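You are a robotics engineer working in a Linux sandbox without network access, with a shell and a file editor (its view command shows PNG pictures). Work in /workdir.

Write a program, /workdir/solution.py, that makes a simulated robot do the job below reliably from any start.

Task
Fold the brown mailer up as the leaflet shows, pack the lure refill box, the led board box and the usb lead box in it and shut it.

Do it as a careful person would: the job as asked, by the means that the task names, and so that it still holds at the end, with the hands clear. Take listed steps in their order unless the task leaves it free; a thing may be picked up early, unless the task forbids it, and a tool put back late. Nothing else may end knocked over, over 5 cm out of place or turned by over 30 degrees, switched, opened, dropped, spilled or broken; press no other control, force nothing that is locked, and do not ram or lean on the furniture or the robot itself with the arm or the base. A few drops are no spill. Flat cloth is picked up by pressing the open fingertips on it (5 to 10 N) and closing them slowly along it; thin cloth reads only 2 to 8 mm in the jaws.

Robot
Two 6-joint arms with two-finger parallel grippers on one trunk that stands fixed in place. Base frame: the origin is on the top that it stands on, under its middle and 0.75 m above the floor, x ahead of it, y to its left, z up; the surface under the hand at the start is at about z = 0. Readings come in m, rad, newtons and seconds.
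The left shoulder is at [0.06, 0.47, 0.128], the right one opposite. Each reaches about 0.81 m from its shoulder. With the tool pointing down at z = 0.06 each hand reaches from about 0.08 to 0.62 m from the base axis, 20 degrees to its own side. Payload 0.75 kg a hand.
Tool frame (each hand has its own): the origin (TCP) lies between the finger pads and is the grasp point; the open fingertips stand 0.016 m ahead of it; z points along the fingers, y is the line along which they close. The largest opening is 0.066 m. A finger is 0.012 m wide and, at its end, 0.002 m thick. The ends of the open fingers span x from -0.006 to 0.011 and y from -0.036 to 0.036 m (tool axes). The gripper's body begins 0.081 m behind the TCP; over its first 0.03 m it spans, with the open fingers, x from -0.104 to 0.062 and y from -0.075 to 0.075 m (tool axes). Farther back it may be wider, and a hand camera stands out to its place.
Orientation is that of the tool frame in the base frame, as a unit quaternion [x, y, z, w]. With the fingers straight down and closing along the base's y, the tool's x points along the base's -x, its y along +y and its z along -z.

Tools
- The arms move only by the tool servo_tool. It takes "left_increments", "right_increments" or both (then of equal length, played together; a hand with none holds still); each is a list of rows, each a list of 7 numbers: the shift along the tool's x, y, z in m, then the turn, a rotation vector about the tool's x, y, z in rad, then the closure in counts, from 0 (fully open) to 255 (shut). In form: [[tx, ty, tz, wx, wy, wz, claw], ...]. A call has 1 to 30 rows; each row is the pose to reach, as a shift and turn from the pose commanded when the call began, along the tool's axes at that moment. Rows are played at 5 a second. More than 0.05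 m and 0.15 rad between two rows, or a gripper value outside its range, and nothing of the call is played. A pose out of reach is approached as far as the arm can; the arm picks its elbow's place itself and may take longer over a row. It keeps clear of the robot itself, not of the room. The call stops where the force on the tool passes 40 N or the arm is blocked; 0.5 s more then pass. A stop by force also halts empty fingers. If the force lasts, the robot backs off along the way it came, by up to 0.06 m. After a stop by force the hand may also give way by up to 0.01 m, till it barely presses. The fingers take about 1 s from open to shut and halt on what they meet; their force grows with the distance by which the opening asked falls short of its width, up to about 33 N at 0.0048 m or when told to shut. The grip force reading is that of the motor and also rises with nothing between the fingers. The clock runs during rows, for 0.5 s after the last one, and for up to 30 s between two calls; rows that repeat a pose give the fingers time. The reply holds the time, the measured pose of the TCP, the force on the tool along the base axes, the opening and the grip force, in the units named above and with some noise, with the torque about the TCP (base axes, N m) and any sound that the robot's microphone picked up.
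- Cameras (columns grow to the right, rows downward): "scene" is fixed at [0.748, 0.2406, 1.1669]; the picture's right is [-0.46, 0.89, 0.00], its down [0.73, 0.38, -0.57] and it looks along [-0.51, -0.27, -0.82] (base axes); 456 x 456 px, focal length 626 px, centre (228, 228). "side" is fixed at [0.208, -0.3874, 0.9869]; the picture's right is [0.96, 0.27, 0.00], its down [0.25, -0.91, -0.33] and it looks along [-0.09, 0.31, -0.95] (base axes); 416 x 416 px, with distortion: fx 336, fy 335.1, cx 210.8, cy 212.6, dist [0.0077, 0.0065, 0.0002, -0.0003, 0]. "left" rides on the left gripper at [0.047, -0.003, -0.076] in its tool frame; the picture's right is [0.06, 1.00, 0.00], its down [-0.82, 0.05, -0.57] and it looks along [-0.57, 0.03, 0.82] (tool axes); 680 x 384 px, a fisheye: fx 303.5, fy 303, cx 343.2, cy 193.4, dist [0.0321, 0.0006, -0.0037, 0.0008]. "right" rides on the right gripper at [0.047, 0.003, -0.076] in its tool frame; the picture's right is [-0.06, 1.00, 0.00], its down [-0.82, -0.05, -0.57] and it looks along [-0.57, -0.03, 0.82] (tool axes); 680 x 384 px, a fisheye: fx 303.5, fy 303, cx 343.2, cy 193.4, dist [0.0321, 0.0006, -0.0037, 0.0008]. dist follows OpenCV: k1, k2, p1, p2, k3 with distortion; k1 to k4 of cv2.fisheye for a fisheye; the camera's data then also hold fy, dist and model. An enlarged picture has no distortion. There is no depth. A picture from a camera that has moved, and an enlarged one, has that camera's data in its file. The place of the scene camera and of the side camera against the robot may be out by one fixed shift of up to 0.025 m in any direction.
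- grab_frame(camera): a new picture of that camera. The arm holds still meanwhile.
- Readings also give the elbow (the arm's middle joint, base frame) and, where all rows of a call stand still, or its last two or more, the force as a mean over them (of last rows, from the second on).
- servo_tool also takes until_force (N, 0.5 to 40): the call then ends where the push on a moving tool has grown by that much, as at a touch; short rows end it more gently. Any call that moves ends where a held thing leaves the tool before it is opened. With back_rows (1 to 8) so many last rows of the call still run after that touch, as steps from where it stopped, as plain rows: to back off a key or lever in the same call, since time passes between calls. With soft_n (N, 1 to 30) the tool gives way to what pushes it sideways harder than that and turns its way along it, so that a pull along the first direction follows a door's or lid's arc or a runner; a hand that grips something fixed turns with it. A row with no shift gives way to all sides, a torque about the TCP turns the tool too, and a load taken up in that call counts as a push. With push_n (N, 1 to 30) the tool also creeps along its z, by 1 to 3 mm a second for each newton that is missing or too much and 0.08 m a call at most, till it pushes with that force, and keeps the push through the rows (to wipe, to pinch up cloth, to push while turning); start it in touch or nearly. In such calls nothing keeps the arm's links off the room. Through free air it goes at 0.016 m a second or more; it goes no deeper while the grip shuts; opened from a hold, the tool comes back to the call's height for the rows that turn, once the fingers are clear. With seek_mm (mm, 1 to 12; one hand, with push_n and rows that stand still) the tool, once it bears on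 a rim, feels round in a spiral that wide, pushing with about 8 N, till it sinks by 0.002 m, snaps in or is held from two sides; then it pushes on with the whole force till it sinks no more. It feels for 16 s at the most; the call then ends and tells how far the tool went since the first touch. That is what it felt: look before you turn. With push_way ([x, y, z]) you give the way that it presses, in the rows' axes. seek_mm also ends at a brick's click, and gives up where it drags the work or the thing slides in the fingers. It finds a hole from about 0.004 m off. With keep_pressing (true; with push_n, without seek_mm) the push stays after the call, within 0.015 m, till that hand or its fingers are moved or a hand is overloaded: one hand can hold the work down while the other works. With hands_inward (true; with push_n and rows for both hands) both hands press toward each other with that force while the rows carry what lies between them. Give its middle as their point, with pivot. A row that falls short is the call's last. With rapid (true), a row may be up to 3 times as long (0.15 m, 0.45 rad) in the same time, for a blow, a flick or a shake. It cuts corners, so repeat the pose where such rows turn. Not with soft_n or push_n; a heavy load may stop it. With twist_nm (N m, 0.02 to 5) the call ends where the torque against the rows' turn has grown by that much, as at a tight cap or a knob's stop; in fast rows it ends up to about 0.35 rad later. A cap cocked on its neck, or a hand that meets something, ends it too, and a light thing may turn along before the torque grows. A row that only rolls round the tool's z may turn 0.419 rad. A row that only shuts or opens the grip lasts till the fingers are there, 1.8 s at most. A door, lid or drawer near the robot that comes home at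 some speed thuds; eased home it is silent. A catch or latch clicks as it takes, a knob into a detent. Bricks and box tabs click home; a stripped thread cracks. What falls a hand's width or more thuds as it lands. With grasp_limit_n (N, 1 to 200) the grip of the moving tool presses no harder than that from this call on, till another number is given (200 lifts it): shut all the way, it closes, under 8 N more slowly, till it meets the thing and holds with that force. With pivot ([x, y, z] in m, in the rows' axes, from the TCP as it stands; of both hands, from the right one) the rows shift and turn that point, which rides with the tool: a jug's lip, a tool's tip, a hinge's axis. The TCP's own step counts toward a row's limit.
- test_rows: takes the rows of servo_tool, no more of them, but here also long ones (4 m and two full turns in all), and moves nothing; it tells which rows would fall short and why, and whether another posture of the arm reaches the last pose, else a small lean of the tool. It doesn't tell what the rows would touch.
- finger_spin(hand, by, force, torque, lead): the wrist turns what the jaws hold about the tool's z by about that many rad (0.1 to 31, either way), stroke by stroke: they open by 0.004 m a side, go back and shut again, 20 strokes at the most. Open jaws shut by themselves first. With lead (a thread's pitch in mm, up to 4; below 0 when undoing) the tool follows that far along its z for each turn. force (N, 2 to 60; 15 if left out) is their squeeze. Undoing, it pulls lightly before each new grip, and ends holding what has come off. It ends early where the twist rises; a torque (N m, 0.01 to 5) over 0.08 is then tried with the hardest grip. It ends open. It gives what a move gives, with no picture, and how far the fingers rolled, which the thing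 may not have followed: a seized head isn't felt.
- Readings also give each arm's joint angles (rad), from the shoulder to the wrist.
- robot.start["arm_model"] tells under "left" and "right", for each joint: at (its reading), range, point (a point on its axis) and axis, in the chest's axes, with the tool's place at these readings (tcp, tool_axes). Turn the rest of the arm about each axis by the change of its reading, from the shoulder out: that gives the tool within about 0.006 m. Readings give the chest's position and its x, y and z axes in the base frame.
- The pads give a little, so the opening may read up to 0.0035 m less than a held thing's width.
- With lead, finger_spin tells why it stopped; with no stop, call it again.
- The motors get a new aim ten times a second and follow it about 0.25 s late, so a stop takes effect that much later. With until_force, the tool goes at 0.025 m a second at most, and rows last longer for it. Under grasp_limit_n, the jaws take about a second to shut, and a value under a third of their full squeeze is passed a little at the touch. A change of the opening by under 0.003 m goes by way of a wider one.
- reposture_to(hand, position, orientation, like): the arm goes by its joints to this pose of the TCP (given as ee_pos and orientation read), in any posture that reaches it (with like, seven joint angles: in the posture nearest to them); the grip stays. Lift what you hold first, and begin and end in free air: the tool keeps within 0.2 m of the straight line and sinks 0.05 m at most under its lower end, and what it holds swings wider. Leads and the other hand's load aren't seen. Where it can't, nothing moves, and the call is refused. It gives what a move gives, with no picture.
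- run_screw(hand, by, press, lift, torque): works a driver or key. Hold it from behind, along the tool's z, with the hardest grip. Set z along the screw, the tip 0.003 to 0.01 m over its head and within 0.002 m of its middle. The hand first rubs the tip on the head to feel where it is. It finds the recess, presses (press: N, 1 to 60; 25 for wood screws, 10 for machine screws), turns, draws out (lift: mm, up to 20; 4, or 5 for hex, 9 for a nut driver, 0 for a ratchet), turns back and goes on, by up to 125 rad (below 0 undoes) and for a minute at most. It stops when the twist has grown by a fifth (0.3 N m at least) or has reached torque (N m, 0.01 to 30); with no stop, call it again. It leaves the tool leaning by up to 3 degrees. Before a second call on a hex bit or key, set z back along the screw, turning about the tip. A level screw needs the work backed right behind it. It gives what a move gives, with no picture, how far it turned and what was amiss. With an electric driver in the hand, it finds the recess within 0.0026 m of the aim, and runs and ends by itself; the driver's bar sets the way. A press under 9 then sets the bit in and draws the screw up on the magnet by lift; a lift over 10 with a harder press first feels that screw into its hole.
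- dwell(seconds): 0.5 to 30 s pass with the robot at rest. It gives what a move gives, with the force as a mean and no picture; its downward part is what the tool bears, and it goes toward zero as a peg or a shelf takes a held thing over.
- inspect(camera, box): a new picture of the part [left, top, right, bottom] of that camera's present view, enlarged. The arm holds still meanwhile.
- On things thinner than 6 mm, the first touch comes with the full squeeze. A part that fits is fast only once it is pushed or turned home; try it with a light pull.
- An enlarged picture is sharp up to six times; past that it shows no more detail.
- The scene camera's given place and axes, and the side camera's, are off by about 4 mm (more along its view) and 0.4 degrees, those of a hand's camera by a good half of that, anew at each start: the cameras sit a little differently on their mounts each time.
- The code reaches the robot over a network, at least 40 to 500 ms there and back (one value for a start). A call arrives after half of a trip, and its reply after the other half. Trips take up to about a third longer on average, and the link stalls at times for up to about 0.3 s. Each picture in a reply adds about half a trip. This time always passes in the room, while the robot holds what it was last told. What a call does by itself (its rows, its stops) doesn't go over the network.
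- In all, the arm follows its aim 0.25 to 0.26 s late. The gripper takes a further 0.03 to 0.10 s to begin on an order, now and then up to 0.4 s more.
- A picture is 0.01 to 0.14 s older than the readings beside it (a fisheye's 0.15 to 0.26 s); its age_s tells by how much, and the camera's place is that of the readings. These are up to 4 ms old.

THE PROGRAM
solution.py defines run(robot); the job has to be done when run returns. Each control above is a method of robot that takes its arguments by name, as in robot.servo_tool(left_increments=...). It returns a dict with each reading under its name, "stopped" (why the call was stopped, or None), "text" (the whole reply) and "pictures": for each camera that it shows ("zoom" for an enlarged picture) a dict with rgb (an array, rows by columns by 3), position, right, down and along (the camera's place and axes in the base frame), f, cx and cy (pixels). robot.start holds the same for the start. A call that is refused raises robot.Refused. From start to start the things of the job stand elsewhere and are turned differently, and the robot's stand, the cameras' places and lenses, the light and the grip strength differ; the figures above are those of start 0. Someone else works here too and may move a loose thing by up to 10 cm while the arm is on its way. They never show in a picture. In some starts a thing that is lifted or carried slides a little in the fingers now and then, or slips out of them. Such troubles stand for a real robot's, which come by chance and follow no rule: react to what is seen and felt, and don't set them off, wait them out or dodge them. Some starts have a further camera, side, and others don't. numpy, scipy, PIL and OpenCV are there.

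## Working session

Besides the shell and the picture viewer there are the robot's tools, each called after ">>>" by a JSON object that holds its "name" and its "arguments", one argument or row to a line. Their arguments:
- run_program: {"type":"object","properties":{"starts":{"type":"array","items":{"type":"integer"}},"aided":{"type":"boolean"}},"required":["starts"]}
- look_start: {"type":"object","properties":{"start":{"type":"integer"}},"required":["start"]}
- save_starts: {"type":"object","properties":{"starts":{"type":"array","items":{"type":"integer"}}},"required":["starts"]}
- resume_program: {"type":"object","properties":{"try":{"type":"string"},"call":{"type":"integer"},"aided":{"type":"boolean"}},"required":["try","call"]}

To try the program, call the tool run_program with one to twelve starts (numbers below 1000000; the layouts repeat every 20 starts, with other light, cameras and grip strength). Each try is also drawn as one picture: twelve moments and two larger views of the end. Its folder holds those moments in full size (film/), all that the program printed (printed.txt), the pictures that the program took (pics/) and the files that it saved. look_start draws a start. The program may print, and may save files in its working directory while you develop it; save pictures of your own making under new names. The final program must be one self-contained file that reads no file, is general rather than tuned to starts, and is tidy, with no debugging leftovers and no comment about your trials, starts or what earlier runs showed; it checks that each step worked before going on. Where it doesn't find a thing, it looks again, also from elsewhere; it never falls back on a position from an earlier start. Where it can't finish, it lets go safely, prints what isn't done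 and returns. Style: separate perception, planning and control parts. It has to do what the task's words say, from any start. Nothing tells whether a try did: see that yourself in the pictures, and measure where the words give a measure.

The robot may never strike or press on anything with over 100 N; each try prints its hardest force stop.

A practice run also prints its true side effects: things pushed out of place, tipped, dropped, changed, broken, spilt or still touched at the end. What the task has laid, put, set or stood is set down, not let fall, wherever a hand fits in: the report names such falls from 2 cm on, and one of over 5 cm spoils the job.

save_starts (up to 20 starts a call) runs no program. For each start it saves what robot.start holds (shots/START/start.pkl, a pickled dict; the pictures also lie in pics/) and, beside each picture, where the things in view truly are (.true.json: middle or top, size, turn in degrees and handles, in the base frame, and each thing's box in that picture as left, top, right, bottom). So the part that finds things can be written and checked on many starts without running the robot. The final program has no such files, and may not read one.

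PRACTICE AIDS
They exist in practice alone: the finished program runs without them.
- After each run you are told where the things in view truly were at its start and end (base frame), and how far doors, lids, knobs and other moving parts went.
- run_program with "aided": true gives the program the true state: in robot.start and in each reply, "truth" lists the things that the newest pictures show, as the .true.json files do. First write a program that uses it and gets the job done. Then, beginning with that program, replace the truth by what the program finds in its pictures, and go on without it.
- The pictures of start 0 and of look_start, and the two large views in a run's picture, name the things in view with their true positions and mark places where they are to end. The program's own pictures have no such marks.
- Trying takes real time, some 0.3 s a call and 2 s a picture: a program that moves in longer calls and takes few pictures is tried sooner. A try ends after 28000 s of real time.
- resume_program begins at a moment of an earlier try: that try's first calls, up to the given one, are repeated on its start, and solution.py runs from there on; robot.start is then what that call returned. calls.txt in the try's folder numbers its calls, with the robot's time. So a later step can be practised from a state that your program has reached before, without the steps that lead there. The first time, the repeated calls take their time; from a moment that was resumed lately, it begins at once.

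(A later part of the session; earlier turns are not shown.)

```bash
cd /workdir; cat src/d_vision.py
```

```text
# ======================================================================================
# Perception
# ======================================================================================

class View:
    """One picture with its lens and the pose that its camera is believed to have."""

    def __init__(self, picture, source=None, read_q=None):
        self.source, self.read_q = source, read_q
        self.rgb = picture["rgb"].astype(np.float32)
        self.focal = vec(picture["f"], picture.get("fy", picture["f"]))
        self.centre = vec(picture["cx"], picture["cy"]) - 0.5
        self.dist = picture.get("dist")
        self.fisheye = picture.get("model") == "fisheye"
        u, _, vt = np.linalg.svd(np.column_stack([picture[k] for k in ("right", "down", "along")]))
        self.pose = self.read_pose = pose(u @ vt, 1000 * np.asarray(picture["position"]))
        self.size = self.rgb.shape[1::-1]
        smooth = cv2.GaussianBlur(self.rgb, (0, 0), 0.8) + 8
        self.light = np.log(smooth.mean(2))
        self.brown = np.log(smooth[..., 0] / smooth[..., 2])
        self.green = np.log(smooth[..., 1] / np.sqrt(smooth[..., 0] * smooth[..., 2]))
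        self.usable = cv2.erode((smooth.max(2) > 22).astype(np.uint8), np.ones((5, 5)))

    def project(self, points, camera=None):
        p = apply(inverse(self.pose if camera is None else camera), points)
        if self.fisheye:
            r = np.hypot(p[..., 0], p[..., 1]) + 1e-9
            t = np.arctan2(r, p[..., 2])
            scale = t * np.polyval([*self.dist[::-1], 1], t * t) / r
        else:
            scale = 1 / np.maximum(p[..., 2], 1)
            if self.dist is not None:
                r2 = (p[..., 0] ** 2 + p[..., 1] ** 2) * scale ** 2
                scale = scale * (1 + self.dist[0] * r2 + self.dist[1] * r2 * r2)
        return self.centre + self.focal * p[..., :2] * scale[..., None]

    def rays(self, pixels):
        m = (np.asarray(pixels, float) - self.centre) / self.focal
        r = np.linalg.norm(m, axis=-1, keepdims=True) + 1e-9
        t = r
        for _ in range(4 if self.dist is not None else 0):
            t = r / np.polyval([*self.dist[:4 if self.fisheye else 2][::-1], 1], t * t)
        t = t if self.fisheye else np.arctan(t)
        return np.concatenate([m / r * np.sin(t), np.cos(t)], -1) @ self.pose[:3, :3].T

    def hide_robot(self, arms, own=None, border=4):
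        """Mark what the robot covers. arms holds a chain, joint angles and opening for each arm."""
        columns, rows = (np.arange(0, n, 4) + 1.5 for n in self.size)
        rays, eye = self.rays(np.stack(np.meshgrid(columns, rows), -1)), self.pose[:3, 3]
        covered = np.zeros(rays.shape[:2], bool)
        balls = [(POLE_LOW + share * (POLE_HIGH - POLE_LOW), POLE_RADIUS + 5) for share in np.linspace(0, 1, 36)]
        balls += [(25 * Z, FOOT_RADIUS + 6), (60 * Z, FOOT_RADIUS), (POLE_HIGH, 110)]
        for chain, q, opening in arms:
            balls += [(SHOULDERS[chain.side] * vec(1, 1, 0.6), BASE_RADIUS + 15)]
            balls += list(zip(chain.spheres(q), ARM_RADII)) * (chain.side != own)
            T = chain.tool(q)
            pieces = slice(0, len(FINGERS) + 1 if chain.side == own else None)
            for normals, offsets in zip(PIECE_NORMALS[pieces] @ T[:3, :3].T, piece_offsets(opening)):
                slope = rays @ normals.T
                t = (offsets - normals @ (eye - T[:3, 3])) / (slope + 1e-12)
                covered |= np.where(slope < 0, t, 0).max(-1).clip(0) < np.where(slope > 0, t, np.inf).min(-1)
        for centre, radius in balls:
            reach = np.linalg.norm(centre - eye)
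            covered |= rays @ (centre - eye) > np.sqrt(max(reach ** 2 - radius ** 2, 0))
        covered = cv2.resize(covered.astype(np.uint8), self.size, interpolation=cv2.INTER_NEAREST)
        self.usable &= 1 - cv2.dilate(covered, np.ones((2 * border + 1,) * 2))

    @staticmethod
    def sample(layer, pixels, outside=0):
        grid = pixels.reshape(-1, pixels.shape[-2], 2).astype(np.float32)
        return cv2.remap(layer, grid, None, cv2.INTER_LINEAR, borderValue=outside).reshape(pixels.shape[:-1])


Edges = namedtuple("Edges", "panel point outward crease")


def make_edges(spacing=5.0):
    """Points along the cut edges and creases of the blank, and round its four slots."""
    rows = []

    def trace(index, a, b, outward):
        count = max(1, int(np.linalg.norm(b - a) / spacing))
        for share in (np.arange(count) + 0.5) / count:
            p = a + share * (b - a)
            joined = [i for i, other in enumerate(PANELS.values()) if other.beyond(p + 0.3 * outward) < 0]
            name = NAMES[index]
            notch = name == "front" and abs(p[0]) < 14 and p[1] < -100
            tab = name[0] == "inner" and abs(p[0]) > INNER_END - 1 and 16 < abs(p[1]) < 43
            if not notch and not tab:
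                rows.append((index, vec(*p, CARD / 2), vec(*outward, 0), bool(joined)))

    for index, panel in enumerate(PANELS.values()):
        for a, b, outward in zip(panel.outline, np.roll(panel.outline, -1, 0), panel.normals):
            trace(index, a, b, outward)
    return Edges(*map(np.array, zip(*rows)))


EDGES = make_edges()


def first_hit(frames, eye, targets):
    """Which panel each ray from the eye through a target meets first, and at what share of the way."""
    share = np.full(len(targets), np.inf)
    which = np.full(len(targets), -1)
    for index, name in enumerate(NAMES):
        back = inverse(frames[name])
        origin, ways = apply(back, eye), (targets - eye) @ back[:3, :3].T
        t = (CARD / 2 - origin[2]) / (ways[:, 2] + 1e-12)
        hit = (t > 0) & (t < share) & (PANELS[name].beyond(origin[:2] + t[:, None] * ways[:, :2]) < 0)
        share[hit], which[hit] = t[hit], index
    return which, share


Outline = namedtuple("Outline", "panel flat pixels across bare weight")


def outline_in(view, frames):
    """The edge points that should show in this view: against the surroundings (bare) or against other card.

    Gives their panels, their places in the blank, their pixels, the outward normals in the picture,
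    and weights that tell how surely each would be seen.
    """
    T = np.array([frames[name] for name in NAMES])
    R, eye = T[EDGES.panel, :3, :3], view.pose[:3, 3]
    points = np.einsum("nij,nj->ni", R, EDGES.point) + T[EDGES.panel, :3, 3]
    outward, normal = np.einsum("nij,nj->ni", R, EDGES.outward), R[:, :, 2]
    tangent = np.cross(outward, normal)
    away = unit(np.cross(tangent, points - eye))
    away *= np.sign(np.sum(away * outward, 1))[:, None]
    rim = np.sign(np.sum(away * normal, 1))[:, None] * CARD / 2
    points = points + rim * normal
    own, beside, beyond = first_hit(frames, eye, np.vstack([points + gap * away for gap in (-5, 0.8, 4)]))[0].reshape(3, -1)
    faces = scaled(np.sign(np.sum((eye - T[:, :3, 3]) * T[:, :3, 2], 1)), T[:, :3, 2])
    bare = (beside < 0) & (beyond < 0)
    shaded = (own == EDGES.panel) & (beyond >= 0) & (np.sum(faces[own] * faces[beyond], 1) < 0.8)
    pixels = view.project(points)
    along = view.project(points + tangent) - pixels
    weight = np.where(bare, 1, np.where(EDGES.crease, 0.15, 0.5)) * np.clip(np.linalg.norm(along, axis=1), 0.2, 1.5)
    across = unit(np.column_stack([along[:, 1], -along[:, 0]]))
    across *= np.sign(np.sum(across * (view.project(points + away) - pixels), 1))[:, None]
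    keep = (bare | shaded) & (view.sample(view.usable, pixels[None])[0] > 0)
    return Outline(*(part[keep] for part in (EDGES.panel, EDGES.point + rim * Z, pixels, across, bare, weight)))


def find_steps(view, outline, reach):
    """Along each normal, the offset and height of the likeliest step: off the card, or to card of another shade."""
    offsets = np.arange(-reach - 3, reach + 3.1, 0.5)
    line = outline.pixels[:, None] + offsets[:, None] * outline.across[:, None]
    brown, light = (ndimage.gaussian_filter1d(view.sample(layer, line, np.nan), 2.0, axis=1, order=1) * 6.5
                    for layer in (view.brown, view.light))
    step = np.where(outline.bare[:, None], -brown, 0.7 * np.abs(light) - np.abs(brown))
    clear = ndimage.minimum_filter1d(view.sample(view.usable, line), 9, axis=1) > 0
    step = np.where(clear & np.isfinite(step), step, 0)[:, 5:-5]
    offsets = offsets[5:-5]
    peak = np.zeros_like(step, bool)
    peak[:, 1:-1] = (step[:, 1:-1] >= step[:, :-2]) & (step[:, 1:-1] > step[:, 2:])
    peak[:, 1:-1] &= (step[:, :-2] > 0) & (step[:, 2:] > 0)
    best = np.argmax(np.where(peak, np.minimum(step, 0.25), 0) * np.exp(-0.5 * (offsets / reach) ** 2), 1)
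    best = np.clip(best, 1, len(offsets) - 2)
    rows = np.arange(len(best))
    before, at, after = step[rows, best - 1], step[rows, best], step[rows, best + 1]
    fine = 0.25 * (before - after) / np.minimum(before - 2 * at + after, -1e-9)
    return offsets[best] + np.clip(fine, -0.25, 0.25), np.where(peak[rows, best], at, 0)


class Fit(namedtuple("Fit", "x covariance met due")):
    """Parameters and their covariance; for each panel, how much of its edges was met and how much was due."""

    @property
    def share(self):
        return self.met.sum() / max(self.due.sum(), 1)

    @property
    def merit(self):
        return self.met.sum() - 0.5 * self.due.sum()


def fit_outline(views, unpack, spread, reaches, start):
    """Find the parameters for which the mailer's edges lie on those in the views.

    unpack turns parameters into a Mailer and one camera pose per view; spread is their prior deviation from zero.
    """
    x = start.copy()

    def misses(params):
        mailer, cameras = unpack(params)
        T = np.array(list(mailer.frames().values()))
        return np.concatenate([
            np.sum((view.project(np.einsum("nij,nj->ni", T[seen.panel, :3, :3], seen.flat) + T[seen.panel, :3, 3], camera)
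                    - seen.pixels) * seen.across, 1) / (slack * np.where(seen.bare, 1, 1.8))
            for view, camera, seen, slack in zip(views, cameras, matches, slacks)])

    for reach in reaches:
        mailer, cameras = unpack(x)
        frames, matches, due = mailer.frames(), [], []
        for view, camera in zip(views, cameras):
            view.pose = camera
            outline = outline_in(view, frames)
            offset, height = find_steps(view, outline, reach) if len(outline.panel) else (np.zeros(0),) * 2
            seen = outline._replace(pixels=outline.pixels + offset[:, None] * outline.across)
            matches.append(Outline(*(part[height > 0.06] for part in seen)))
            due.append(outline)
        slacks = [max(1, 0.7 * view.focal[0] / np.linalg.norm(view.pose[:3, 3] - mailer.place[:3, 3])) for view in views]
        miss = misses(x)
        J = np.column_stack([(misses(x + d) - miss) / 1e-3 for d in np.diag(1e-3 * spread)])
        step = np.zeros(len(x))
        for scale in np.geomspace(reach, max(reach / 4, 0.8), 5):
            weight = 1 / (1 + ((miss + J @ step) / scale) ** 2) ** 2 / max(reach / 3, 1.0) ** 2
            information = J.T @ (weight[:, None] * J) + np.eye(len(x))
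            step = -np.linalg.solve(information, J.T @ (weight * miss) + x / spread)
        x = x + step * spread

    def tally(outlines, counted):
        panels, weights = np.hstack([(outline.panel, outline.weight) for outline in outlines])
        return np.bincount(panels.astype(int), weights * counted, len(NAMES))

    return Fit(x, np.linalg.inv(information) * np.outer(spread, spread), tally(matches, np.abs(miss + J @ step) < 1.5), tally(due, 1))


def agreement(views, mailer, cameras, blur):
    """A quick measure of how well the mailer's silhouette parts card from other things, to within so many pixels."""
    frames, total = mailer.frames(), 0
    for view, camera in zip(views, cameras):
        view.pose = camera
        outline = outline_in(view, frames)
        if outline.bare.any():
            sides = (outline.pixels[:, None] + blur * vec(-0.8, -0.3, 0.3, 0.8)[:, None] * outline.across[:, None])[outline.bare]
            steps = view.sample(view.brown, sides) @ vec(1, 1, -1, -1) / 2
            total += np.sum((np.clip(steps, -0.25, 0.25) - 0.03) * view.sample(view.usable, sides).min(1))
    return total


def fit_best(views, unpack, spread, starts, reach, enough=lambda fit: fit.share > 0.85):
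    """The best of fit_outline from these starts; ends early with one that is good enough."""
    best = None
    for start in starts:
        fit = fit_outline(views, unpack, spread, [*np.geomspace(reach, 3, 5), 2.5], start)
        best = fit if best is None or fit.merit > best.merit + 3 else best
        if enough(best):
            break
    for view, camera in zip(views, unpack(best.x)[1]):
        view.pose = camera
    return best


def likely_starts(views, unpack, spread, count, reach):
    """Zero, and then the likeliest few of many draws from the prior."""
    yield 0 * spread
    draws = np.random.default_rng(0).normal(0, spread, (count, len(spread)))
    yield from sorted(draws, key=lambda x: -agreement(views, *unpack(x), reach))[:3]


class Sight(namedtuple("Sight", "mailer share doubts")):
    def doubtful(self, creases):
        return [name for name in creases if self.doubts[name] > 9]


def measure(views, expected, before):
    """Fit the mailer's place and folds to the views; it is as expected, as it was before, or somewhere between.

    The doubts tell for each crease by how many degrees its angle may be off.
    """
    angles, earlier = (vec(*(mailer.folds[name] for name in CREASES)) for mailer in (expected, before))
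    back = inverse(expected.place) @ before.place
    change = np.concatenate([back[:2, 3], [heading(back)], earlier - angles, np.zeros(2 * len(views))])
    spread = np.concatenate([[5, 5, 0.03], 0.003 + 0.02 * np.minimum(10 * np.abs(angles), 1 + np.abs(angles)), np.full(2 * len(views), 0.002)])
    spread += np.minimum(0.3 * np.abs(change), 3 * spread + 0.2)
    cameras, cuts = [view.pose for view in views], [3, 3 + len(CREASES)]

    def unpack(x):
        shift, bends, pans = np.split(x, cuts)
        return (Mailer(expected.place @ planar(*shift), zip(CREASES, angles + bends)),
                [camera @ pose(turn([*pan, 0])) for camera, pan in zip(cameras, pans.reshape(-1, 2))])

    def missed(fit):
        return (fit.met < 0.45 * fit.due - 4)[1:]

    def search(starts):
        return fit_best(views, unpack, spread, starts, 18, lambda fit: fit.share > 0.75 and not missed(fit).any())

    fit = search([share * change for share in (0, 0.4, 1)[:3 if change.any() else 1]])
    for crease in np.flatnonzero(missed(fit))[:2] if fit.share > 0.6 else ():
        spread[3 + crease] = 0.4
        fit = search([fit.x + rad(angle) * np.eye(len(spread))[3 + crease] for angle in (0, 20, -20, 42, -42)])
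    deviations = np.degrees(np.sqrt(np.split(np.diag(fit.covariance), cuts)[1]))
    mailer = unpack(fit.x)[0]
    mailer = mailer.folded({name: 0.0 for name, angle in mailer.folds.items() if abs(angle) < rad(2.5)})
    return Sight(mailer, fit.share, dict(zip(CREASES, np.where(missed(fit), 90, 3 * deviations))))


# ---- Calibration of arms and cameras against the flat blank ----

Sighting = namedtuple("Sighting", "source read_q read_pose relative weights")
TIP_CORNERS = np.array([(7.6, -33.3, TIP), (7.6, 33.3, TIP)])
FIXED_SPREAD = vec(12, 12, 12, .006, .006, .006)
SIGHTING_NOISE = vec(.4, .4, .4, .0012, .0012, .0012)


def find_tips(view, mount):
    """The pixels of the far corners of the open fingertips in a hand camera's view."""
    found = []
    for expected, inward in zip(view.project(TIP_CORNERS, mount), (1, -1)):
        window = expected + np.stack(np.meshgrid(*[np.arange(-22, 22, 0.25)] * 2), -1)
        grey = view.sample(view.rgb.mean(2), window)
        finger = np.percentile(grey, 6)
        level = min((finger + np.percentile(grey, 65)) / 2, 1.5 * finger + 15)
        _, regions = cv2.connectedComponents((grey < level).astype(np.uint8))
        dark = window[regions == np.bincount(regions[grey <= finger]).argmax()]
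        found.append(dark[np.argsort(dark @ vec(inward, -1))[-6:]].mean(0))
    return np.array(found)


class Calibration:
    """The errors of both arms and of the fixed cameras, as far as the sightings tell them."""

    SPREADS = {"left": Chain.SPREAD, "right": Chain.SPREAD, "scene": FIXED_SPREAD, "side": FIXED_SPREAD}

    def __init__(self):
        self.errors = {source: 0 * spread for source, spread in self.SPREADS.items()}
        self.sightings = []
        self.lenses, self.tips = {}, {side: [] for side in SHOULDERS}

    def camera(self, shot, errors=None):
        errors = (errors or self.errors)[shot.source]
        if shot.source in SHOULDERS:
            return Chain(shot.source, errors).camera(shot.read_q, shot.read_pose)
        return nudged(shot.read_pose, errors)

    def count(self, source):
        return sum(sighting.source == source for sighting in self.sightings)

    def sight(self, view, blank):
        """Fit one view of the flat blank and keep what it tells; gives the fit."""
        guess, rough = self.camera(view), self.count(view.source) < 3
        spread = vec(10, 10, 10, .07, .07, .07) * (1 if rough else 0.5)
        if view.source in SHOULDERS:
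            reach, mount = 30, inverse(Chain(view.source).tool(view.read_q)) @ view.read_pose
            self.lenses[view.source] = view, mount
            self.tips[view.source].append(find_tips(view, mount))
        else:
            reach, spread = 16, vec(12, 12, 12, .012, .012, .012)

        def unpack(x):
            return blank, [nudged(guess, x)]

        fit = fit_best([view], unpack, spread, likely_starts([view], unpack, spread, 200 if rough else 40, reach), reach)
        if fit.share > 0.7 and fit.met.sum() > 50:
            weights = np.linalg.cholesky(np.linalg.inv(fit.covariance + np.diag(SIGHTING_NOISE ** 2))).T
            self.sightings.append(Sighting(view.source, view.read_q, view.read_pose, inverse(blank.place) @ view.pose, weights))
        return fit

    def solve(self, blank):
        """Adjust all errors and the blank's place to the sightings; gives the blank."""
        spread = np.concatenate([*self.SPREADS.values(), [20, 20, 0.05]])
        cuts = np.cumsum([len(s) for s in self.SPREADS.values()])

        def unpack(z):
            *errors, (x, y, yaw) = np.split(z * spread, cuts)
            return dict(zip(self.SPREADS, errors)), nudged(blank.place, vec(x, y, 0, 0, 0, yaw))

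        def misses(z):
            errors, place = unpack(z)
            blanks = [s.weights @ difference(self.camera(s, errors), place @ s.relative) for s in self.sightings]
            tips = [2 * (view.project(TIP_CORNERS, nudged(mount, errors[side][12:])) - np.median(self.tips[side], 0)).ravel()
                    for side, (view, mount) in self.lenses.items()]
            return np.concatenate([z, *blanks, *tips])

        start = np.concatenate([*self.errors.values(), np.zeros(3)]) / spread
        self.errors, place = unpack(optimize.least_squares(misses, start, loss="soft_l1", f_scale=3, max_nfev=8).x)
        return blank.moved(place)


# ---- The things on the table, found by pairs of spots that differ in a known way ----

Pattern = namedtuple("Pattern", "layer high low facing", defaults=(Z,))
Parcel = namedtuple("Parcel", "name size tint")
Found = namedtuple("Found", "score place")

BOARD_SIZE, LEAFLET_SIZE, LEAFLET_RUN = vec(130, 280, 12), vec(420, 193, 265), 134.0
PARCELS = [Parcel("lure refill box", vec(75, 46, 16), vec(-0.25, 0.97)),
           Parcel("led board box", vec(70, 50, 16), vec(-0.65, -0.76)),
           Parcel("usb lead box", vec(80, 42, 17), vec(-0.99, 0.12))]


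def contrast(view, pattern, places):
    """For each place, from -1 to 1, how much the pattern's high spots exceed its low spots in the view."""
    layer = np.where(view.usable > 0, pattern.layer(view), np.nan).astype(np.float32)
    spots, scores = np.vstack([pattern.high, pattern.low]).astype(np.float32), []
    for part in np.array_split(places.astype(np.float32), len(places) // 2000 + 1):
        points = (part[:, :3, :3].reshape(-1, 3) @ spots.T).reshape(len(part), 3, -1).swapaxes(1, 2) + part[:, None, :3, 3]
        high, low = np.split(view.sample(layer, view.project(points), np.nan), 2, 1)
        scores.append(np.nansum(np.clip((high - low) / 0.22, -1, 1) - 0.4, 1) / (0.6 * len(pattern.high)))
    faced = np.sum(places[:, :3, :3] @ pattern.facing * unit(view.pose[:3, 3] - places[:, :3, 3]), 1) > 0.15
    return np.maximum(np.concatenate(scores), 0) * faced


def place_grid(xs, ys, degrees):
    x, y, yaw = (grid.ravel() for grid in np.meshgrid(xs, ys, rad(degrees)))
    return stack_poses(spin(2, yaw), np.column_stack([x, y, 0 * x]))


def best_place(views, pattern_for, places, stride, swivel):
    """The place, among these and near the best of them, at which the views show the pattern best."""
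    patterns, rng = [pattern_for(view) for view in views], np.random.default_rng(0)
    for kept, share in ((40, 0.5), (12, 0.3), (8, 0.15), (8, 0)):
        scores = sum(contrast(view, pattern, places) for view, pattern in zip(views, patterns) if len(pattern.high))
        best = np.argsort(-scores)[:kept]
        if not share:
            steps = [difference(places[best[0]], place) for place in places[best]]
            return Found(scores[best[0]], nudged(places[best[0]], np.median(steps, 0)))
        x, y, yaw = rng.normal(0, share, (3, 40, 1)) * (np.arange(40) > 0)[:, None]
        places = (places[best] @ stack_poses(spin(2, yaw * rad(swivel)), stride * np.stack([x, y, 0 * x], -1))).reshape(-1, 4, 4)


def rim_spots(half, gap, height, count):
    """Spots that lie so far outside a rectangle (inside if negative), so many to a side."""
    shares = (np.arange(count) + 0.5) / count * 2 - 1
    return np.array([(*spot, height) for s in (-1, 1) for share in shares
                     for spot in ((s * (half[0] + gap), share * half[1]), (share * half[0], s * (half[1] + gap)))])


def beyond_blank(xy):
    return np.min([panel.beyond(xy) for panel in PANELS.values()], 0)


def find_blank(views):
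    outside = EDGES.point + 16 * EDGES.outward
    rim = np.flatnonzero(beyond_blank(outside[:, :2]) > 12)[::7]
    pattern = Pattern(lambda view: view.brown, (EDGES.point - 14 * EDGES.outward)[rim], outside[rim])
    places = place_grid(np.arange(-100, 500, 22), np.arange(-400, 401, 22), np.arange(0, 360, 7.5))
    return best_place(views, lambda view: pattern, places, 22, 7.5)


def relocate(views, mailer):
    """The mailer, folded as it is, moved to where in the neighbourhood its silhouette shows best."""
    frames = mailer.frames()

    def silhouette(view):
        outline, eye = outline_in(view, frames), view.pose[:3, 3]
        rim = np.flatnonzero(outline.bare)[::5]
        reach = np.linalg.norm(mailer.place[:3, 3] - eye)
        depths = vec(*(np.linalg.norm(apply(frames[NAMES[outline.panel[i]]], outline.flat[i]) - eye) for i in rim))
        spots = [eye + scaled(depths, view.rays((outline.pixels + gap * view.focal / reach * outline.across)[rim])) for gap in (-10, 10)]
        return Pattern(lambda view: view.brown, *(apply(inverse(mailer.place), side) for side in spots))

    places = mailer.place @ place_grid(*[np.arange(-120, 121, 15)] * 2, np.arange(-42, 43, 7))
    return mailer.moved(best_place(views, silhouette, places, 15, 7).place)


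def find_board(views, blank):
    """The spares board is browner than the table round it and than the boxes along its middle."""
    half, top = BOARD_SIZE[:2] / 2, BOARD_SIZE[2]
    boxes = np.array([(0, y, top + 16) for y in (-88, 0, 88) for _ in (-1, 1)])
    between = np.array([(x, y, top) for y in (-88, 0, 88) for x in (-54, 54)])
    pattern = Pattern(lambda view: view.brown, np.vstack([rim_spots(half - 8, -2, top, 4), between, between]),
                      np.vstack([rim_spots(half - 8, 26, 3, 4), boxes - 8 * Y, boxes + 8 * Y]))
    places = place_grid(np.arange(-200, 600, 14), np.arange(-500, 501, 14), np.arange(0, 180, 7.5))
    places = places[beyond_blank(apply(inverse(blank.place), places[:, :3, 3])[:, :2]) > 50]
    return best_place(views, lambda view: pattern, places, 14, 7.5)


def find_leaflet(views, blank):
    """The leaflet's pictures are darker and browner than the paper round them; it is turned toward the blank."""
    slope = unit(vec(0, LEAFLET_RUN, LEAFLET_SIZE[2]))
    pictures = [(u, 40, 76, 42) for u in (-100, 100)] * 2 + [(u, 130, 54, 44) for u in (-150, -50, 50)]
    pictures += [(u, 218, 50, 44) for u in (-150, -50, 50, 150)]
    spots = [[(u, h), (u + du, max(h + dh, 3))] for u, h, wide, high in pictures for du, dh in ((-wide, 0), (wide, 0), (0, high), (0, -high))]
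    spots += [[(50, 130), (u, 130)] for u in (130, 170)]
    ink, paper = np.moveaxis(np.array(spots) @ np.array([X, slope]) - LEAFLET_SIZE[1] / 2 * Y, 1, 0)
    pattern = Pattern(lambda view: 0.7 * view.brown - 0.4 * view.light, ink, paper, np.cross(X, slope))
    places = place_grid(np.arange(-650, 850, 22), np.arange(-750, 751, 22), np.arange(0, 360, 7.5))
    way = blank.place[:3, 3] - places[:, :3, 3]
    apart = np.linalg.norm(way, axis=1)
    places = places[(apart > 200) & (apart < 750) & (np.sum(way * places[:, :3, 1], 1) < -0.6 * apart)]
    return best_place(views, lambda view: pattern, places, 22, 7.5)


def find_parcel(views, parcel, near, reach, height):
    """A small box that stands at this height within reach of a spot: first by its colour, then by its rim."""
    half, top = parcel.size[:2] / 2, height + parcel.size[2]

    def colour(view):
        tint = np.dstack([view.brown - np.median(view.brown), 2 * (view.green - np.median(view.green))])
        return np.clip(tint @ parcel.tint - 1.5 * np.abs(tint @ (parcel.tint[::-1] * (1, -1))), 0, 0.25)

    def printed(view):
        tint = np.hypot(np.minimum(view.brown - np.median(view.brown), 0), 2 * (view.green - np.median(view.green)))
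        return np.maximum(ramp(tint, 0.12, 0.4), ramp(view.light - np.median(view.light) - view.brown.clip(0), 0.1, 0.4)) * 0.22

    def rim(view):
        shifts = [(apply(inverse(rough.place), view.pose[:3, 3]) - top * Z) * vec(1, 1, 0)] * 2
        outside = np.vstack([rim_spots(half - 3, gap, top, 5) for gap in (4.5, 6, 8, 11)])
        outside[:, 2] -= parcel.size[2] * (np.sum(np.sign(outside) * (np.abs(outside) > (*half, np.inf)) * shifts[0], 1) > 0)
        return Pattern(printed, np.vstack([rim_spots(half - 3, gap, top, 5) for gap in (1.5, 0, -2, -5)]), outside)

    blob = Pattern(colour, rim_spots(vec(6, 6), 4, top, 3), rim_spots(vec(30, 30), 20, top, 3))
    offsets = np.arange(-reach, reach + 1, 8.0)
    rough = best_place(views, lambda view: blob, place_grid(near[0] + offsets, near[1] + offsets, [0]), 8, 0)
    whole = Pattern(printed, np.vstack([rim_spots(half - 5, gap, top, 4) for gap in (0, -8)]),
                    np.vstack([rim_spots(half, gap, top - 8, 4) for gap in (7, 13)]))
    offsets = np.arange(-24, 25, 4.0)
    placed = best_place(views, lambda view: whole, rough.place @ place_grid(offsets, offsets, np.arange(0, 180, 7.5)), 4, 7.5)
    rough, seen = placed, rough.score
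    fine = best_place(views, rim, rough.place @ place_grid(*[np.arange(-6, 7, 2.0)] * 2, np.arange(-9, 10, 3)), 2, 3)
    return Found(min(seen, fine.score), fine.place)
```

```bash
cd /workdir; cat src/e_planning.py src/f_control.py
```

```text
# ======================================================================================
# Planning
# ======================================================================================

NO_FORCE = np.zeros(3)
Key = namedtuple("Key", "tool opening force squeeze", defaults=(NO_FORCE, 0.0))


def dense(keys, stride, swivel):
    """The keys with more put between them, so that no step shifts or turns the tool by more than given."""
    out = [keys[0]]
    for a, b in zip(keys, keys[1:]):
        step = difference(a.tool, b.tool)
        count = int(np.ceil(max(np.linalg.norm(step[:3]) / stride, np.linalg.norm(step[3:]) / swivel,
                                np.linalg.norm(b.force - a.force) / 5, abs(b.opening - a.opening) / (5 if b.force.any() else 9), 1e-3)))
        for share in np.arange(1, count + 1) / count:
            out.append(Key(nudged(a.tool, share * step), *(u + share * (v - u) for u, v in zip(a[1:], b[1:]))))
    return out


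def joint_path(waypoints, stride, swivel):
    """Joint angles along straight lines in joint space, spaced by the tool's shift and turn."""
    out = [waypoints[0]]
    for a, b in zip(waypoints, waypoints[1:]):
        shares = np.linspace(0, 1, 41)
        T = links(a + shares[:, None] * (b - a))[0]
        shift = np.linalg.norm(np.diff(T[:, :3, 3], axis=0), axis=1)
        angle = np.arccos(np.clip((np.sum(T[1:, :3, :3] * T[:-1, :3, :3], (1, 2)) - 1) / 2, -1, 1))
        length = np.cumsum([0, *np.maximum(np.maximum(shift / stride, angle / swivel), np.abs(b - a).max() / 40 / 0.15)])
        count = max(1, int(np.ceil(length[-1])))
        out += [a + share * (b - a) for share in np.interp(np.arange(1, count + 1) / count * length[-1], length, shares)]
    return np.array(out)


def openings_along(path, first, last):
    """On a way through the air the jaws shut at once, but open only from halfway on."""
    return np.where(np.arange(len(path)) < len(path) // 2, min(first, last), last).astype(float)


def make_card_points(spacing=7.0):
    """Points that cover the blank, and the panel of each."""
    grid = np.stack(np.meshgrid(np.arange(-224, 225, spacing), np.arange(-119, 286, spacing)), -1).reshape(-1, 2)
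    points, panels = [EDGES.point], [EDGES.panel]
    for index, panel in enumerate(PANELS.values()):
        inside = np.vstack([grid[panel.beyond(grid) < -2], panel.outline])
        points.append(np.column_stack([inside, np.full(len(inside), CARD / 2)]))
        panels.append(np.full(len(inside), index))
    return np.vstack(points), np.concatenate(panels)


CARD_POINTS, CARD_PANELS = make_card_points()


def card_points(frames):
    T = np.array([frames[name] for name in NAMES])[CARD_PANELS]
    return np.einsum("nij,nj->ni", T[:, :3, :3], CARD_POINTS) + T[:, :3, 3]


def box_gap(points, half):
    excess = np.abs(points) - half
    return np.linalg.norm(np.maximum(excess, 0), axis=-1) + np.minimum(excess.max(-1), 0)


def post_gap(points, centre, radius, height):
    return np.maximum(np.linalg.norm(points[..., :2] - centre[:2], axis=-1) - radius, points[..., 2] - height)


class Room:
    """The things that stay where they are. Gaps are measured from any stack of points."""

    CELL, CORNER, CELLS = 6.0, vec(-300, -620, 3), (190, 207, 60)

    def __init__(self, blank, board, leaflet, hands):
        """The table is only trusted under the hands' first places and a little beyond what stands on it."""
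        self.board, self.leaflet = board, leaflet
        corners = vec((-1, -1, 0), (-1, 1, 0), (1, 1, 0), (1, -1, 0)) / 2
        feet = [apply(blank, EDGES.point), apply(board, corners * BOARD_SIZE), apply(leaflet, corners * LEAFLET_SIZE),
                0.93 * np.array(hands), *(shoulder + corners * 2 * BASE_RADIUS for shoulder in SHOULDERS.values())]
        self.table = Polygon(np.vstack(feet)[:, :2])
        self.table.offsets += 40

    @staticmethod
    def pole_gap(points):
        way = unit(POLE_HIGH - POLE_LOW)
        offset = points - POLE_LOW
        shaft = np.linalg.norm(offset - np.maximum(offset @ way, 0)[..., None] * way, axis=-1) - POLE_RADIUS
        return np.minimum(shaft, post_gap(points, POLE_LOW, FOOT_RADIUS, POLE_LOW[2]))

    @staticmethod
    def base_gap(points):
        points = np.concatenate([points[..., :1], np.abs(points[..., 1:2]), points[..., 2:]], -1)
        shoulder = SHOULDERS["left"]
        return np.minimum.reduce([post_gap(points, shoulder, BASE_RADIUS, 170), post_gap(points, shoulder, PLATE_RADIUS, 25),
                                  box_gap(points - (shoulder * vec(1, 1, 0) - 135 * X), vec(75, 55, 75))])

    def things_gap(self, points):
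        local = apply(inverse(self.board), points)
        board = np.minimum(box_gap(local, BOARD_SIZE * vec(0.5, 0.5, 1)), box_gap(local, vec(52, 128, 30)))
        local = apply(inverse(self.leaflet), points)
        slope = (local + LEAFLET_SIZE[1] / 2 * Y) @ unit(vec(0, -LEAFLET_SIZE[2], LEAFLET_RUN))
        return np.minimum(board, np.maximum(box_gap(local, LEAFLET_SIZE * vec(0.5, 0.5, 1)), slope) - 10)

    def gap(self, points):
        """The robot keeps some distance from itself, which counts as part of it."""
        return np.minimum(np.minimum(self.pole_gap(points), self.base_gap(points)) - 15, self.things_gap(points))

    def fields(self):
        """The gap on a grid, for a hand and for card. Card that lies flat passes under the robot's feet."""
        points = np.moveaxis(np.indices(self.CELLS, np.float32), 0, -1) * self.CELL + self.CORNER
        pole, base, things = (np.array([gap(layer) for layer in points], np.float32)
                              for gap in (self.pole_gap, self.base_gap, self.things_gap))
        for_hand = np.minimum(np.minimum(pole, base) - 15, things)
        pole[:, :, 0], base[:, :, 0] = np.inf, base[:, :, 0] + 45
        return {"hand": for_hand, "card": np.minimum(np.minimum(pole, base), things)}

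    def coarse_gap(self, points, of="hand"):
        cells = np.moveaxis((points - self.CORNER) / self.CELL + 0.5, -1, 0).astype(int)
        return self.fields[of].ravel()[np.ravel_multi_index(cells, self.CELLS, mode="clip")]

    def card_gap(self, places, points):
        """For a stack of places: how far these points of the mailer are from the fixed things."""
        points = points[np.unique(np.round(points / 22), axis=0, return_index=True)[1]]
        return np.concatenate([self.coarse_gap(points @ np.swapaxes(part[:, :3, :3], 1, 2) + part[:, None, :3, 3], "card").min(1)
                               for part in np.array_split(places, len(places) // 1000 + 1)])

    def support(self, places, spots):
        """For a stack of places: how far these spots of the mailer's plane lie within the table's rim."""
        xy = spots @ np.swapaxes(places[:, :2, :2], 1, 2) + places[:, None, :2, 3]
        return -self.table.beyond(xy).max(1)

    def arm_gap(self, chain, q, opening, coarse=False):
        """For a stack of postures: how far hand and arm are from the fixed things."""
        skin, balls = hand_skin(chain.tool(q), opening), chain.spheres(q)
        arm = np.minimum(np.minimum(self.pole_gap(balls) - 15, self.things_gap(balls)), balls[..., 2]) - ARM_RADII
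        return np.minimum((self.coarse_gap if coarse else self.gap)(skin).min((-1, -2)), arm.min(-1))


class Surroundings:
    """All that one arm has to keep clear of while it travels: room, table, card and the other arm."""

    def __init__(self, chain, room, card, other):
        self.chain, self.room, self.card, self.other = chain, room, card, other

    def gaps(self, path, opening):
        body = Body(self.chain, path, opening)
        gaps = np.minimum.reduce([self.room.arm_gap(self.chain, path, opening), body.skins[..., 2].min(1), body.gaps(self.other) - 32])
        for i, (T, opening, balls) in enumerate(zip(body.tools, body.openings, body.balls)):
            gaps[i] = min(gaps[i], hand_distances(T, opening, self.card).min(),
                          (cdist(self.card[::5], balls[6:]) - ARM_RADII[6:]).min())
        return gaps

    def passable(self, waypoints, openings, ends, clearance):
        """Whether the way keeps so far clear; near its ends it may be as tight as they are."""
        for stride in (70, 20):
            path = joint_path(waypoints, stride, stride / 200)
            travel = np.cumsum([0, *np.linalg.norm(np.diff(self.chain.tool(path)[:, :3, 3], axis=0), axis=1)])
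            needed = np.minimum(ends[0] + clearance / 170 * travel, ends[1] + clearance / 170 * (travel[-1] - travel)) - 3
            if np.any(self.gaps(path, openings_along(path, *openings)) < np.minimum(needed, clearance)):
                return False
        return True

    def route(self, start, goal, openings, clearance):
        """Waypoints in joint space from start to goal, or None."""
        ends = self.gaps(np.array([start, goal]), vec(min(openings), openings[1]))
        rng = np.random.default_rng(0)

        def drawn_off(q, up, back):
            T = self.chain.tool(q)
            return np.clip(self.chain.joints(nudged(T, vec(*(up * Z - back * T[:3, 2]), 0, 0, 0))), JOINT_LOW, JOINT_HIGH)

        def ways_out(q):
            tucked = q - vec(0, 0.45, -0.3, 0, 0, 0)
            return [[], [drawn_off(q, 60, 0)], [drawn_off(q, 30, 60)], [drawn_off(q, 150, 0)], [drawn_off(q, 90, 90)],
                    [drawn_off(q, 40, 30), np.clip(tucked, JOINT_LOW, JOINT_HIGH)]]

        options = [a + b[::-1] for a in ways_out(start) for b in ways_out(goal)]
        for _ in range(90):
            high = (start + goal) / 2 + rng.normal(0, [0.5, 0.2, 0.3, 0.4, 0.3, 0.5]) - vec(0, 0.6, 0, 0, 0, 0)
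            a, b = (ways_out(q)[rng.integers(6)] for q in (start, goal))
            options.append(a + [np.clip(high, JOINT_LOW, JOINT_HIGH)] + b[::-1])
        options = [[start, *vias, goal] for vias in options]
        for waypoints in sorted(options, key=lambda w: np.abs(np.diff(w, axis=0) * vec(2, 2, 2, 1, 1, 0.6)).max(1).sum()):
            if self.passable(waypoints, openings, ends, clearance):
                return waypoints[1:]
        return None


def viewpoints(chain, target, distances, tilts, count, rng):
    """Postures in which the hand's camera looks at the target."""
    azimuth, roll = rng.uniform(-np.pi, np.pi, (2, count))
    tilt = rad(rng.uniform(*tilts, count))
    camera = spin(2, azimuth) @ spin(1, np.pi - tilt) @ spin(2, roll)
    R = camera @ turn(Y * np.arctan2(-CAMERA_LOOKS[0], CAMERA_LOOKS[2]) * 0.75)
    eye = target - rng.uniform(*distances, (count, 1)) * camera[..., 2]
    q = chain.joints(stack_poses(R, eye - R @ CAMERA_AT))
    return q[joint_room(q) > 0.05]


# ======================================================================================
# Control
# ======================================================================================

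class Trouble(Exception):
    """A step did not go as it should."""


Row = namedtuple("Row", "q opening force squeeze", defaults=(NO_FORCE, 0.0))


class Servo:
    """One soft arm: turns wanted joint angles into commands that allow for sag, friction and a push."""

    FRICTION = vec(4, 14, 8.5, 4, 4.5, 4.5) * 1e-3
    STIFFNESS = vec(100, 265, 227, 30, 37, 20) * 1e3
    SAG = vec(0, 42, 28, 40, 30, 0) * 1e-6

    def __init__(self, side, reading):
        self.side, self.chain = side, Chain(side)
        self.read(reading)
        self.command = pose(np.diag([-1.0, 1, -1]), self.read_pose[:3, 3])
        self.bias, self.slack, self.friction = np.zeros(6), np.zeros(6), self.FRICTION.copy()
        self.aim, self.grip, self.push, self.squeeze = self.read_q, OPEN, NO_FORCE, 0.0
        self.asked = OPEN

    def read(self, reading):
        side = self.side
        self.read_pose = pose(Rotation.from_quat(reading[side + "_orientation"]).as_matrix(),
                              1000 * np.array(reading[side + "_ee_pos"]))
        self.read_q = self.joints_for(self.read_pose)
        self.opening = 1000 * reading[side + "_opening"]
        self.force = np.array(reading.get(side + "_mean force", reading[side + "_force"]))

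    def joints_for(self, read_pose):
        return solve_joints(inverse(self.chain.nominal) @ read_pose)

    @property
    def q(self):
        return self.read_q + self.chain.zeros

    @property
    def tool(self):
        return self.chain.tool(self.q)

    @property
    def wanted(self):
        """The true joint angles that the last row asked for."""
        return self.aim + self.chain.zeros

    def droop(self, q, force=NO_FORCE):
        """How far the command must lead the joints to carry the hand, and how far to push with this force."""
        T, elbow, wrist, hinges = links(q)
        origins = np.array([0 * elbow, 0 * elbow, elbow, wrist, wrist, wrist])
        weight = np.cross(hinges, apply(T, -120 * Z) - origins)[:, 2]
        return self.SAG * weight + self.bias, np.cross(hinges, apply(T, TIP * Z) - origins) @ force / self.STIFFNESS

    def commands(self, rows):
        """The rows with the pose to command for each; rows are repeated where one step would be too long.

        A joint's friction opposes its motion or, while it stands, any change of the push.
        """
        out, before, pushed, last = [], self.aim if self.push.any() else self.read_q, self.push, self.command
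        for row in rows:
            q = row.q - self.chain.zeros
            sag, strain = self.droop(q, row.force)
            self.slack = np.clip(self.slack + (q - before + 0.4 * self.droop(q, row.force - pushed)[1]) / 0.0015, -1, 1)
            T = self.chain.nominal @ links(q + sag + strain + self.friction * self.slack)[0]
            step = difference(last, T)
            count = int(max(np.linalg.norm(step[:3]) / 47, np.linalg.norm(step[3:]) / 0.143)) + 1
            out += [(row, nudged(last, step * (i + 1) / count)) for i in range(count)]
            before, pushed, last = q, row.force, T
        return out

    def closure(self, row):
        """The gripper's count for a row. Small changes are left out, as the jaws would open to make them."""
        asked = float(np.clip(row.opening - row.squeeze, 0, OPEN))
        if abs(asked - self.asked) > 3.5 or asked in (0, OPEN):
            self.asked = asked
        return 255 * (1 - self.asked / OPEN)

    def lead(self):
        return wrap(self.joints_for(self.command) - self.read_q) - self.droop(self.read_q)[0]

    def learn(self, q_before):
        """After a move through free air, bring sag and friction nearer to what the joints did."""
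        miss = (self.lead() - self.friction * self.slack) * (np.abs(self.slack) > 0.99)
        miss = np.clip(miss, -0.01, 0.01) * (np.abs(self.read_q - q_before) > 0.002)
        self.bias += 0.35 * miss
        self.friction = np.clip(self.friction + 0.2 * miss * self.slack, 0.5 * self.FRICTION, 1.6 * self.FRICTION)
        self.take_up_slack()

    def take_up_slack(self):
        self.slack = np.clip(self.lead() / self.friction, -1, 1)


class Driver:
    """Plays paths on the robot and keeps its latest readings."""

    def __init__(self, robot):
        self.robot = robot
        self.arms = {side: Servo(side, robot.start) for side in SHOULDERS}
        self.heard = ""

    def note(self, reply):
        for arm in self.arms.values():
            arm.read(reply)
        return reply

    def play(self, side, rows, free=False, **options):
        """Play the rows; tells whether the arm got through all of them."""
        arm = self.arms[side]
        commands = arm.commands(rows)
        for part in np.array_split(np.arange(len(commands)), -(-len(commands) // 30)):
            (chunk, poses), q_before = zip(*(commands[i] for i in part)), arm.read_q
            steps = [inverse(arm.command) @ T for T in poses]
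            increments = [[*(T[:3, 3] / 1000).tolist(), *rotvec(T).tolist(), arm.closure(row)] for T, row in zip(steps, chunk)]
            reply = self.note(self.robot.servo_tool(**{side + "_increments": increments}, **options))
            self.heard += reply["text"]
            arm.command, arm.aim = poses[-1], chunk[-1].q - arm.chain.zeros
            arm.grip, arm.push, arm.squeeze = chunk[-1][1:]
            if reply["stopped"] or "out of reach" in reply["text"]:
                for halted in self.arms.values() if reply["stopped"] else [arm]:
                    halted.command, halted.aim, halted.push = halted.read_pose, halted.read_q, NO_FORCE
                    halted.take_up_slack()
                return False
        if free:
            arm.learn(q_before)
        return True

    def swing(self, side, waypoints, opening, squeeze=0.0):
        """Move through free air, straight in joint space from waypoint to waypoint."""
        arm = self.arms[side]
        path = joint_path([arm.wanted, *waypoints], 40, 0.13)
        rows = [Row(q, now, NO_FORCE, squeeze) for q, now in zip(path, openings_along(path, arm.grip, opening))]
        return self.play(side, rows[1:], free=True)

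    def follow(self, side, keys, stride=12.0, hold=0, **options):
        """Move the tool in straight lines through the keys."""
        arm = self.arms[side]
        keys = dense([Key(arm.chain.tool(arm.wanted), arm.grip, arm.push, arm.squeeze), *keys], stride, 0.1)[1:]
        rows = [Row(arm.chain.joints(key.tool), *key[1:]) for key in keys]
        return self.play(side, rows + rows[-1:] * hold, **options)
```

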